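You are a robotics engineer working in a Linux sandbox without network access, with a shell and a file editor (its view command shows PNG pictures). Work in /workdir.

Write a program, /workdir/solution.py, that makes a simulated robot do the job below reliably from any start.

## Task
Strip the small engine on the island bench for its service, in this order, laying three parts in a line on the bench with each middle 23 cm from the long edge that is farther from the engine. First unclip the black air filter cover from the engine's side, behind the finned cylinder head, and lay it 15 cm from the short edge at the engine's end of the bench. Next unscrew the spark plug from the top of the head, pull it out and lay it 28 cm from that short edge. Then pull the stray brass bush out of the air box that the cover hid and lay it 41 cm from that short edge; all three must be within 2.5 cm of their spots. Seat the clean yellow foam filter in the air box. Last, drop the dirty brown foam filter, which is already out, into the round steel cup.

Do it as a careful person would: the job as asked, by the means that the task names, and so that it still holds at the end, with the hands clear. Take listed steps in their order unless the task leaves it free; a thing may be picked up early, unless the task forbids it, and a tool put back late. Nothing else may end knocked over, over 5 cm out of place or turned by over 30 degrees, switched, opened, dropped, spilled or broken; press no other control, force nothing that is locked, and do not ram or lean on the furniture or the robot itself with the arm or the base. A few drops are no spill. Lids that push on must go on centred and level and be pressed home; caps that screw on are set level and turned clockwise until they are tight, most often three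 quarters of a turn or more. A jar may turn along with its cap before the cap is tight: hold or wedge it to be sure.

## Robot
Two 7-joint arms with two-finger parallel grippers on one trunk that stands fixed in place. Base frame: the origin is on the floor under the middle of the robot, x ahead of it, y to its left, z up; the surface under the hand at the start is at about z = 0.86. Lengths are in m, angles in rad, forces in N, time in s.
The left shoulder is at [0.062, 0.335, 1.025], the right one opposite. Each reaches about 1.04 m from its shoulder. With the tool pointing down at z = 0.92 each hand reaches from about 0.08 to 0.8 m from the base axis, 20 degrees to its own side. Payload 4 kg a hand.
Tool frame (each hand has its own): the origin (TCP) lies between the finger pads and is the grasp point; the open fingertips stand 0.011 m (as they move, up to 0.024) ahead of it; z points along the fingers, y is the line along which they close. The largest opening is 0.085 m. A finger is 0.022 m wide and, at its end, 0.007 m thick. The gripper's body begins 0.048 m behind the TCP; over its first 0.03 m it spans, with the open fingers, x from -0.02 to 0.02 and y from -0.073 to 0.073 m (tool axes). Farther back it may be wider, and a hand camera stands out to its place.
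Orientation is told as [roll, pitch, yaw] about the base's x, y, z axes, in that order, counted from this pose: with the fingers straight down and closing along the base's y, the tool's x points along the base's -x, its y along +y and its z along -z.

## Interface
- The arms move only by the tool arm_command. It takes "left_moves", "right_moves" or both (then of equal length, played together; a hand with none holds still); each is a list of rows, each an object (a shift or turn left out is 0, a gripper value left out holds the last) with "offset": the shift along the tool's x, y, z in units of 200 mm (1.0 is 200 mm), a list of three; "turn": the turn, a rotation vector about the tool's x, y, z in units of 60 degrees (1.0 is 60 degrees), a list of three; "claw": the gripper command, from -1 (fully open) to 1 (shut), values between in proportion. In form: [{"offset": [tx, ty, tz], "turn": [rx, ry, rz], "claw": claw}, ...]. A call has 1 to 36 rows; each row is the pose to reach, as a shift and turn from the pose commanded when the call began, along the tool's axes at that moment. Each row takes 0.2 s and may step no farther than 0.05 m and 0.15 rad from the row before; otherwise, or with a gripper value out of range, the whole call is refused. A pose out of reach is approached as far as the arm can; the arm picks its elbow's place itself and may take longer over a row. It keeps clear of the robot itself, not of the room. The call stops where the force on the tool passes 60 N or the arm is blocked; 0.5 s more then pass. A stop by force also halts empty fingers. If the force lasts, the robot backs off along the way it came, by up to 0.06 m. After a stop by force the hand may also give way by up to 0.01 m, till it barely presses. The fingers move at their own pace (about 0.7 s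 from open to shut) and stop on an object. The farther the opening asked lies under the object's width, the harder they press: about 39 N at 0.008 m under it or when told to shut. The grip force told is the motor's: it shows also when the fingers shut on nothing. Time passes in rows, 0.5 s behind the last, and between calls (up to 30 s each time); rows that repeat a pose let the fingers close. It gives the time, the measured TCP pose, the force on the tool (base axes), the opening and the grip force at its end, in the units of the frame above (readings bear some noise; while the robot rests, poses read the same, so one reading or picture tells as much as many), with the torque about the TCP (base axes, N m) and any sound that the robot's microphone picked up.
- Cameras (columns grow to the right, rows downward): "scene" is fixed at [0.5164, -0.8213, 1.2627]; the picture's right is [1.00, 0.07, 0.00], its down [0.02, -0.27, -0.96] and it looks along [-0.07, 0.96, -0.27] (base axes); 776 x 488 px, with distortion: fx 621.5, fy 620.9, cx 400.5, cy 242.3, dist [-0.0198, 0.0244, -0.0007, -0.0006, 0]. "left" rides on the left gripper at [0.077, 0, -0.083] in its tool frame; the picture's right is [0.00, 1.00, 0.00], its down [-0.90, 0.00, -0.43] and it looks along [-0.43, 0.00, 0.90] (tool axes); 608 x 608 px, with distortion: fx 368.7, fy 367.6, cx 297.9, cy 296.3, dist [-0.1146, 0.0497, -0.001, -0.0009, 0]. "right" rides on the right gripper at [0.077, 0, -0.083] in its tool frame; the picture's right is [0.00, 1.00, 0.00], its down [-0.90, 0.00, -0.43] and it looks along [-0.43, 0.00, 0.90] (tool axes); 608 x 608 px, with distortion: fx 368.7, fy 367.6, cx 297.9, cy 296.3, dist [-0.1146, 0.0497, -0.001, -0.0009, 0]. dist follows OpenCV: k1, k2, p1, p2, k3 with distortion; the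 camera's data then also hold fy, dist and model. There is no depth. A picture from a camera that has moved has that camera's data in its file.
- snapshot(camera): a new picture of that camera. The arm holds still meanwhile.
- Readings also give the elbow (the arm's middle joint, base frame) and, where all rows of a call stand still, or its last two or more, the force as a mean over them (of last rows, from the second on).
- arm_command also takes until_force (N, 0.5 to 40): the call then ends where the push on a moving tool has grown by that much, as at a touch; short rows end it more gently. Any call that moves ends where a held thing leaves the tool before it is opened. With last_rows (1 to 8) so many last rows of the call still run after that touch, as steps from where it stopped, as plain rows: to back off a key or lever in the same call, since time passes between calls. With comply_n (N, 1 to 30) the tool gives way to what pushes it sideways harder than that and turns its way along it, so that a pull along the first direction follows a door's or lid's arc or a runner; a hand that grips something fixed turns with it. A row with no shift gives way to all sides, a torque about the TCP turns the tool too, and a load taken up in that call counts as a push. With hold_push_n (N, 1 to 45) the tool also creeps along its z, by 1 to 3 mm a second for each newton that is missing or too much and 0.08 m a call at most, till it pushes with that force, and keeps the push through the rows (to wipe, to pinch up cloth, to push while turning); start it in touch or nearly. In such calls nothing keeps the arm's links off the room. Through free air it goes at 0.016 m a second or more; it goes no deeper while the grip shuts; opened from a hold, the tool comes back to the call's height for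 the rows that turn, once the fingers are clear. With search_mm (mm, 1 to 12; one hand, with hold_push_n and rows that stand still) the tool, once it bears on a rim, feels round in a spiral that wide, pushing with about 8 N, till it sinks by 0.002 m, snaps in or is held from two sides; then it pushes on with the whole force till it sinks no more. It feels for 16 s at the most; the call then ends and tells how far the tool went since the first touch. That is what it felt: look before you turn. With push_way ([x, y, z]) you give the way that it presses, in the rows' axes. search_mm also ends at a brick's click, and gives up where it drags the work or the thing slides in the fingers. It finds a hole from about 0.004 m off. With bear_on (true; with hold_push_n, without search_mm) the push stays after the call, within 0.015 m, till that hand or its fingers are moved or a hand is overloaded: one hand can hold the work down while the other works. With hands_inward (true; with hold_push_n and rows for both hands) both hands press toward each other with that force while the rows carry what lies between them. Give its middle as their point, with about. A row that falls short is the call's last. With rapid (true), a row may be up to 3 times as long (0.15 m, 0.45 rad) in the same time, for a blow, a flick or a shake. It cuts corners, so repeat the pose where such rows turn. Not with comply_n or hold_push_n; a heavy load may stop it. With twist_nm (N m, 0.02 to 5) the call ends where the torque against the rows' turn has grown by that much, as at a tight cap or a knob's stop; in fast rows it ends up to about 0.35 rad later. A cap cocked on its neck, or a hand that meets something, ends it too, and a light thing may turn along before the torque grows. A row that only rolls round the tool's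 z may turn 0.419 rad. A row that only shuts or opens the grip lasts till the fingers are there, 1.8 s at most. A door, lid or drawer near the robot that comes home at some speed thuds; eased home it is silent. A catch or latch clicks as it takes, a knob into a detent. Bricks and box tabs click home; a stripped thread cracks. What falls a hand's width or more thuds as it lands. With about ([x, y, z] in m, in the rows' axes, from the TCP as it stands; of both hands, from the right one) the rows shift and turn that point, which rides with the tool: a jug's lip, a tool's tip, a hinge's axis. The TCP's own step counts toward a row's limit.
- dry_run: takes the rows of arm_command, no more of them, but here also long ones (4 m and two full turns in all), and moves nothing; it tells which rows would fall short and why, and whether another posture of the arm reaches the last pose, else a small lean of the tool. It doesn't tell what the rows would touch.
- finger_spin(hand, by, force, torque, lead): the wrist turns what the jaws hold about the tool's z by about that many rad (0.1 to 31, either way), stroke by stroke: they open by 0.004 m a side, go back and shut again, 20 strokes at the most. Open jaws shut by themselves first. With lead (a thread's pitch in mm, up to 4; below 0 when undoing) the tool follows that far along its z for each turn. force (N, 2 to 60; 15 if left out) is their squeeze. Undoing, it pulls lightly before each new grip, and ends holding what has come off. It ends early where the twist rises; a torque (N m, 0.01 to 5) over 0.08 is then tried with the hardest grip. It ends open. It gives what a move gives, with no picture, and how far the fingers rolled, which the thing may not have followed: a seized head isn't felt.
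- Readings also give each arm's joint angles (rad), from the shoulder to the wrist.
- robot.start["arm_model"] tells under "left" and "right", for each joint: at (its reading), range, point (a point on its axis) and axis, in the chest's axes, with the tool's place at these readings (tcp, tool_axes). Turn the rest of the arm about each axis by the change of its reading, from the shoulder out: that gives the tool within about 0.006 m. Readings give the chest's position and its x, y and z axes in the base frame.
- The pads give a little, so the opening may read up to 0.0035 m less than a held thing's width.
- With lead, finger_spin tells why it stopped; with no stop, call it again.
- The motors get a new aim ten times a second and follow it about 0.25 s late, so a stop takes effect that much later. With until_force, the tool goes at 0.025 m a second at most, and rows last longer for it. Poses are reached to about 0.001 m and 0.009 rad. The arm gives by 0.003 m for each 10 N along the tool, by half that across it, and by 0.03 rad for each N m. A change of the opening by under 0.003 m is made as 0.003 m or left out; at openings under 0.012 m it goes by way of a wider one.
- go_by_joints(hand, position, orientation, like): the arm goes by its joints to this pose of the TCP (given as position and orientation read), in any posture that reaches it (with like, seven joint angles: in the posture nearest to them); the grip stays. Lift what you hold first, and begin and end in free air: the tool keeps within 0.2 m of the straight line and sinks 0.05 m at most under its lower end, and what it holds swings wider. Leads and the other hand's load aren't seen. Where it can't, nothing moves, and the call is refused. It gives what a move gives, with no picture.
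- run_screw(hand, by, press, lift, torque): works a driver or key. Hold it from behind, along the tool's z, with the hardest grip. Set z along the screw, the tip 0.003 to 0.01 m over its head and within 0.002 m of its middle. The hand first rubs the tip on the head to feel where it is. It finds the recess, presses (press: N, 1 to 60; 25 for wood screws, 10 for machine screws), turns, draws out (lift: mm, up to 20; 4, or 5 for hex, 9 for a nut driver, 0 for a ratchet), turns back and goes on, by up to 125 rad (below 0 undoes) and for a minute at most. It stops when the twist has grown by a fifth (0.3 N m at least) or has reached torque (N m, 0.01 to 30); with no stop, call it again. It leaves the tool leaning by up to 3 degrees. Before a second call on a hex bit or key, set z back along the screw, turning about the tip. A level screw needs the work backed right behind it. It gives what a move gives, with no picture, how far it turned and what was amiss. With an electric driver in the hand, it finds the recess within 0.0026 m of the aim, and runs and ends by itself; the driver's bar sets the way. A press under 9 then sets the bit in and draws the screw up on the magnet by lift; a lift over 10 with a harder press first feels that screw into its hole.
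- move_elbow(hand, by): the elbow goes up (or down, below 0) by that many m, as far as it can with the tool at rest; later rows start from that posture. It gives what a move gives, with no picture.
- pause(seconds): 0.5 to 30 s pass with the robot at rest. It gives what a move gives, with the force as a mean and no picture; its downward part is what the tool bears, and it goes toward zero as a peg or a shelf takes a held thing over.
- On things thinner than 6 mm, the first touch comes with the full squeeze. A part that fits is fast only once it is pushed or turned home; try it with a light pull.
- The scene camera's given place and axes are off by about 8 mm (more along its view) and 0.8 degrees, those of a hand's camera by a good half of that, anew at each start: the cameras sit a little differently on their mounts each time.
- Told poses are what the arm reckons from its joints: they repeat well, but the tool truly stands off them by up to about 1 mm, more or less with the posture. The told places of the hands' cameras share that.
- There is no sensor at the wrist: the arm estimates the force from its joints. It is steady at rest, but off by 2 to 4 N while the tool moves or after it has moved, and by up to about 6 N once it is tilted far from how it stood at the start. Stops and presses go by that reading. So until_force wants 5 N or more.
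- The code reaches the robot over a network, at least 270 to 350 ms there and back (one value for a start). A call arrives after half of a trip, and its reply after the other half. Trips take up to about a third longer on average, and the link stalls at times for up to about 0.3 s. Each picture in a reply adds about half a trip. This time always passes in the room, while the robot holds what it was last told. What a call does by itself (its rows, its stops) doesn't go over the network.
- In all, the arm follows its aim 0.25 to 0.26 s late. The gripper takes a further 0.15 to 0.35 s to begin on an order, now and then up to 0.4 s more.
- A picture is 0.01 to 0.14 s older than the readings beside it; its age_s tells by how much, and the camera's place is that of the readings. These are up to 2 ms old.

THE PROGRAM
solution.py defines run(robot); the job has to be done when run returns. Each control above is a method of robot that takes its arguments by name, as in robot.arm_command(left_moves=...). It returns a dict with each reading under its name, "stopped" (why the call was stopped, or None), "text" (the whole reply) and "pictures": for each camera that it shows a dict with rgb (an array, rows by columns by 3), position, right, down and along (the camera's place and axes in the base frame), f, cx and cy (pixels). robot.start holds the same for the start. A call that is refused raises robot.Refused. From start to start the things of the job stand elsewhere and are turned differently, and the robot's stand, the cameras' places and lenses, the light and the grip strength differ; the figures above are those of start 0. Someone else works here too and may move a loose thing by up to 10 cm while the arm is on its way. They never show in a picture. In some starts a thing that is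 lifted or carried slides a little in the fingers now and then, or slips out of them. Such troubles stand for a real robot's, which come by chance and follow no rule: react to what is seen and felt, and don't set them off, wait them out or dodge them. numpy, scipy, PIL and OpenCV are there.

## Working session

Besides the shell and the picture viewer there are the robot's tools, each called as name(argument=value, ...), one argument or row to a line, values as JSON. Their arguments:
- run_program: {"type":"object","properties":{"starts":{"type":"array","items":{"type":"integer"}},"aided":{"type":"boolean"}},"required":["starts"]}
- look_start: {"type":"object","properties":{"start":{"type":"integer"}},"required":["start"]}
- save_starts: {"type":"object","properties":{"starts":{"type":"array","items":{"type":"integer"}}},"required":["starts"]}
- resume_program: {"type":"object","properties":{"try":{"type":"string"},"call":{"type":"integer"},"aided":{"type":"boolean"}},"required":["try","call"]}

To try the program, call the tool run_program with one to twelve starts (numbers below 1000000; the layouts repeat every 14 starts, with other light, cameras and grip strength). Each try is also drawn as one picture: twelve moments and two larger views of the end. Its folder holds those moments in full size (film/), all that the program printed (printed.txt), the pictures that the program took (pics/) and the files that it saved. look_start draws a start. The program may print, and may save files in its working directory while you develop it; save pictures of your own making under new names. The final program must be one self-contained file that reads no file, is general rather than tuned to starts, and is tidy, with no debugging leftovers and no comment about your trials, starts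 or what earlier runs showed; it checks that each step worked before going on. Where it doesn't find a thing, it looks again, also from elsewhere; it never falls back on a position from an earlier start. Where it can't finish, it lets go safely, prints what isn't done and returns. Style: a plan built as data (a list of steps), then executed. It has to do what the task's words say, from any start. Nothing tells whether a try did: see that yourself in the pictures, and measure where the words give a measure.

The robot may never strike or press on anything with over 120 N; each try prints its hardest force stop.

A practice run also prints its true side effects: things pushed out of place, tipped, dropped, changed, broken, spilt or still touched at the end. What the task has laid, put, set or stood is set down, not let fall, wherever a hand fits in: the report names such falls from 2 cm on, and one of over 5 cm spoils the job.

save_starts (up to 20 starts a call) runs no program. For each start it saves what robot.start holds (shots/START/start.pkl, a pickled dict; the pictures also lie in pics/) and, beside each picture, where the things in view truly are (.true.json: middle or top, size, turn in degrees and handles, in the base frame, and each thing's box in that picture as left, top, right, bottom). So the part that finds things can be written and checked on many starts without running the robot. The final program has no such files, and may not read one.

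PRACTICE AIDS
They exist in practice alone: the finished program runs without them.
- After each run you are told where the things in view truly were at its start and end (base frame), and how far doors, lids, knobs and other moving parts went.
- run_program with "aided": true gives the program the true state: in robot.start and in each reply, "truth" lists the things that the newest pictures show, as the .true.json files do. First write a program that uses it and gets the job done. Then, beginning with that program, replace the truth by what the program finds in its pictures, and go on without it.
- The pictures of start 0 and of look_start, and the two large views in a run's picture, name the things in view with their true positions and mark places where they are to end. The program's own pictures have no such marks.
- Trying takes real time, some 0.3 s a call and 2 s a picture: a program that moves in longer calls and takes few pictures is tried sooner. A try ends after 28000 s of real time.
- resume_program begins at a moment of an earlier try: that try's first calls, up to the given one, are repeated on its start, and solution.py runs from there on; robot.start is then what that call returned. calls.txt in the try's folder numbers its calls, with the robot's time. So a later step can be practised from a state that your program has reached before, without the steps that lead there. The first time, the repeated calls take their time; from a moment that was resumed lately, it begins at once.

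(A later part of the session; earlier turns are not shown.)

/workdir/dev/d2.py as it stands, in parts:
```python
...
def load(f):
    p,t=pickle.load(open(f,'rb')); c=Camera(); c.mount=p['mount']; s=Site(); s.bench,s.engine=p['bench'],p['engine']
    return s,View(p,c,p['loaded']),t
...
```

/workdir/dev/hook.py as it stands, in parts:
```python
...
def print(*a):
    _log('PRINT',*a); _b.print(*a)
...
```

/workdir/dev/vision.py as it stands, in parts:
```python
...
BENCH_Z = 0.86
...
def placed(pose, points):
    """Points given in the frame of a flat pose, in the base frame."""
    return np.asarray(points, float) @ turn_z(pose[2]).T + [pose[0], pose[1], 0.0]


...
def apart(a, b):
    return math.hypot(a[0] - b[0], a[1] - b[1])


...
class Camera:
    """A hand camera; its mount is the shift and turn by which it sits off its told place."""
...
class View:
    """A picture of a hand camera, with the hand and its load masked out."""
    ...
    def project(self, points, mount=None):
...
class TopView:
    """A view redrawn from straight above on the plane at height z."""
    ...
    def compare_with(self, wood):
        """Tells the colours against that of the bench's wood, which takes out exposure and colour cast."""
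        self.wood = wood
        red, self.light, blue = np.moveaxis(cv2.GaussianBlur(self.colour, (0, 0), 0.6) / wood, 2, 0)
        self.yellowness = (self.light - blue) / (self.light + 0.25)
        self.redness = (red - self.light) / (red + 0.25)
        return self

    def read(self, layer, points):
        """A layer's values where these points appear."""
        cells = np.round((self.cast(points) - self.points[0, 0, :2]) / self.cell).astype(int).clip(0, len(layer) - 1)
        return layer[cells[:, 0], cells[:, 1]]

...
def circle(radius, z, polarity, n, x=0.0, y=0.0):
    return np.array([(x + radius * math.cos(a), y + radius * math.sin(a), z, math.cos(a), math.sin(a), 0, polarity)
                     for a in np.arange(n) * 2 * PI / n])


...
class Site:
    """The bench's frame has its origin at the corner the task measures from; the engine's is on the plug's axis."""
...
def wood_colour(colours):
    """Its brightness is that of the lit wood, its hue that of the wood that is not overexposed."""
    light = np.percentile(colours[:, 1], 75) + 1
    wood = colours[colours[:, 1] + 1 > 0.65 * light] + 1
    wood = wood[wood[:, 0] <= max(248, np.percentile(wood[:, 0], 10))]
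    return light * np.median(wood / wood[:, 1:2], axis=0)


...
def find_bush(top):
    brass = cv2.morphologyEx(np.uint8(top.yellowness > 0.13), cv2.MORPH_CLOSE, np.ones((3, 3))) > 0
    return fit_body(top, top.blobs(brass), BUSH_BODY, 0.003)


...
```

View /workdir/runs/043_start229/film.png

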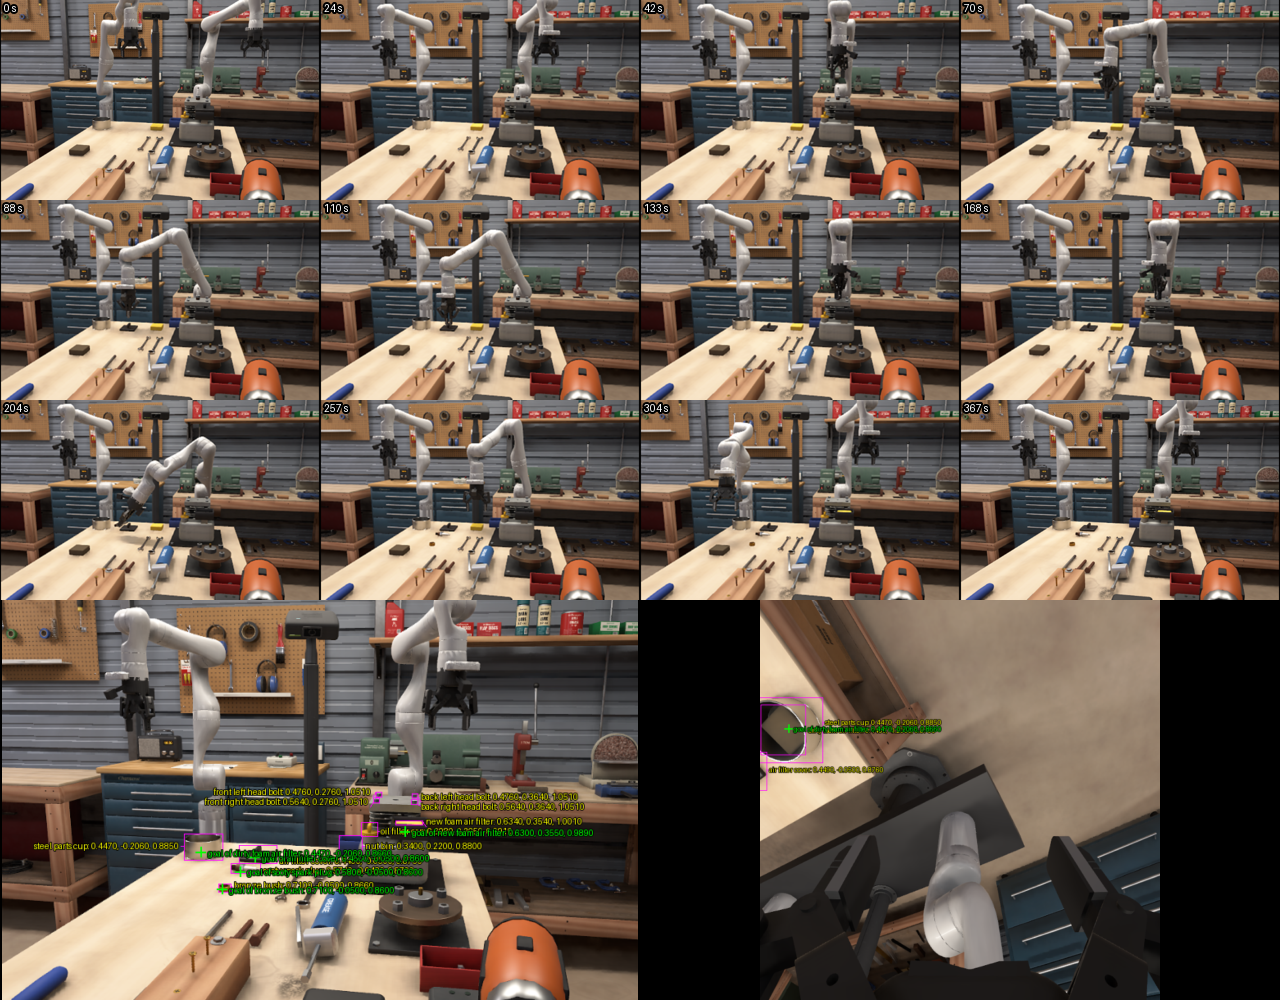

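```bash
cd /workdir && ls runs/044_start238/pics | grep png | tail -12 | tr '\n' ' '; python3 - <<'P'
import glob,json,cv2,numpy as np
exec(open('dev/vision.py').read())
fs=sorted(glob.glob('runs/044_start238/pics/*_left.png'))[-5:]
ims=[]
for f in fs:
    j=json.load(open(f[:-4]+'.json')); im=cv2.imread(f); j['rgb']=im[...,::-1]; j['position']=np.array(j['position'])
    v=View(j,Camera()); s=Site(); s.engine=np.array([0.47,0.27,0.0]); s.bench=np.array([0.25,-0.33,0.0])
    spot=np.array([0.66,-0.10,0.866])
    top=TopView(v,spot,0.12,BENCH_Z,0.001); top.compare_with(wood_colour(top.colour[top.seen])) if top.seen.any() else None
    q=find_bush(top) if top.wood is not None else None
    print(f[-14:], None if q is None else (np.round(q[:2],3), round(1000*apart(q,spot),1)))
    ring=v.project(placed([*spot[:2],0],circle(0.025,0.866,0,40)[:,:3])); cv2.polylines(im,[np.int32(ring)],True,(0,160,0),1)
    ims.append(cv2.resize(im,(400,400),interpolation=cv2.INTER_AREA))
cv2.imwrite('z.png',np.hstack(ims))
P
md5sum solution.py
```

```text
163_right.png 165_right.png 167_right.png 171_right.png 174_right.png 176_right.png 188_right.png 191_left.png 194_left.png 196_left.png 198_left.png 201_right.png s/152_left.png None
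s/191_left.png None
s/194_left.png None
s/196_left.png (array([ 0.661, -0.106]), 6.0)
s/198_left.png None
f66dc167a2a6e63b596a75f1205188ef  solution.py
```

View /workdir/z.png

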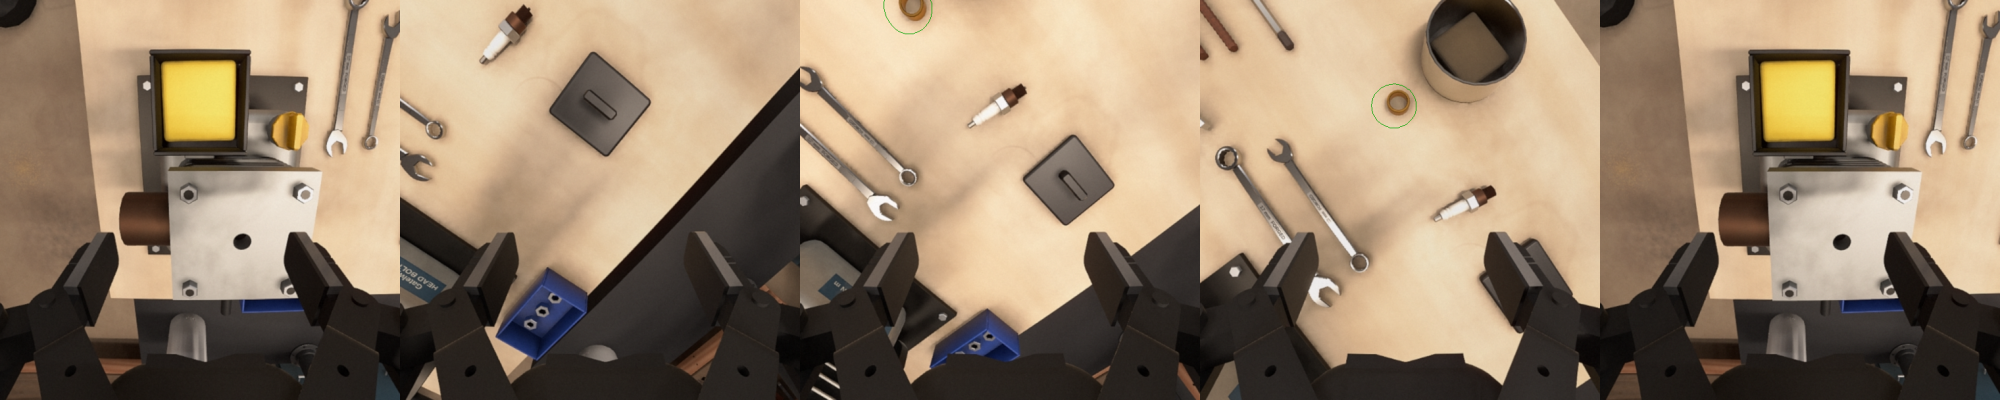

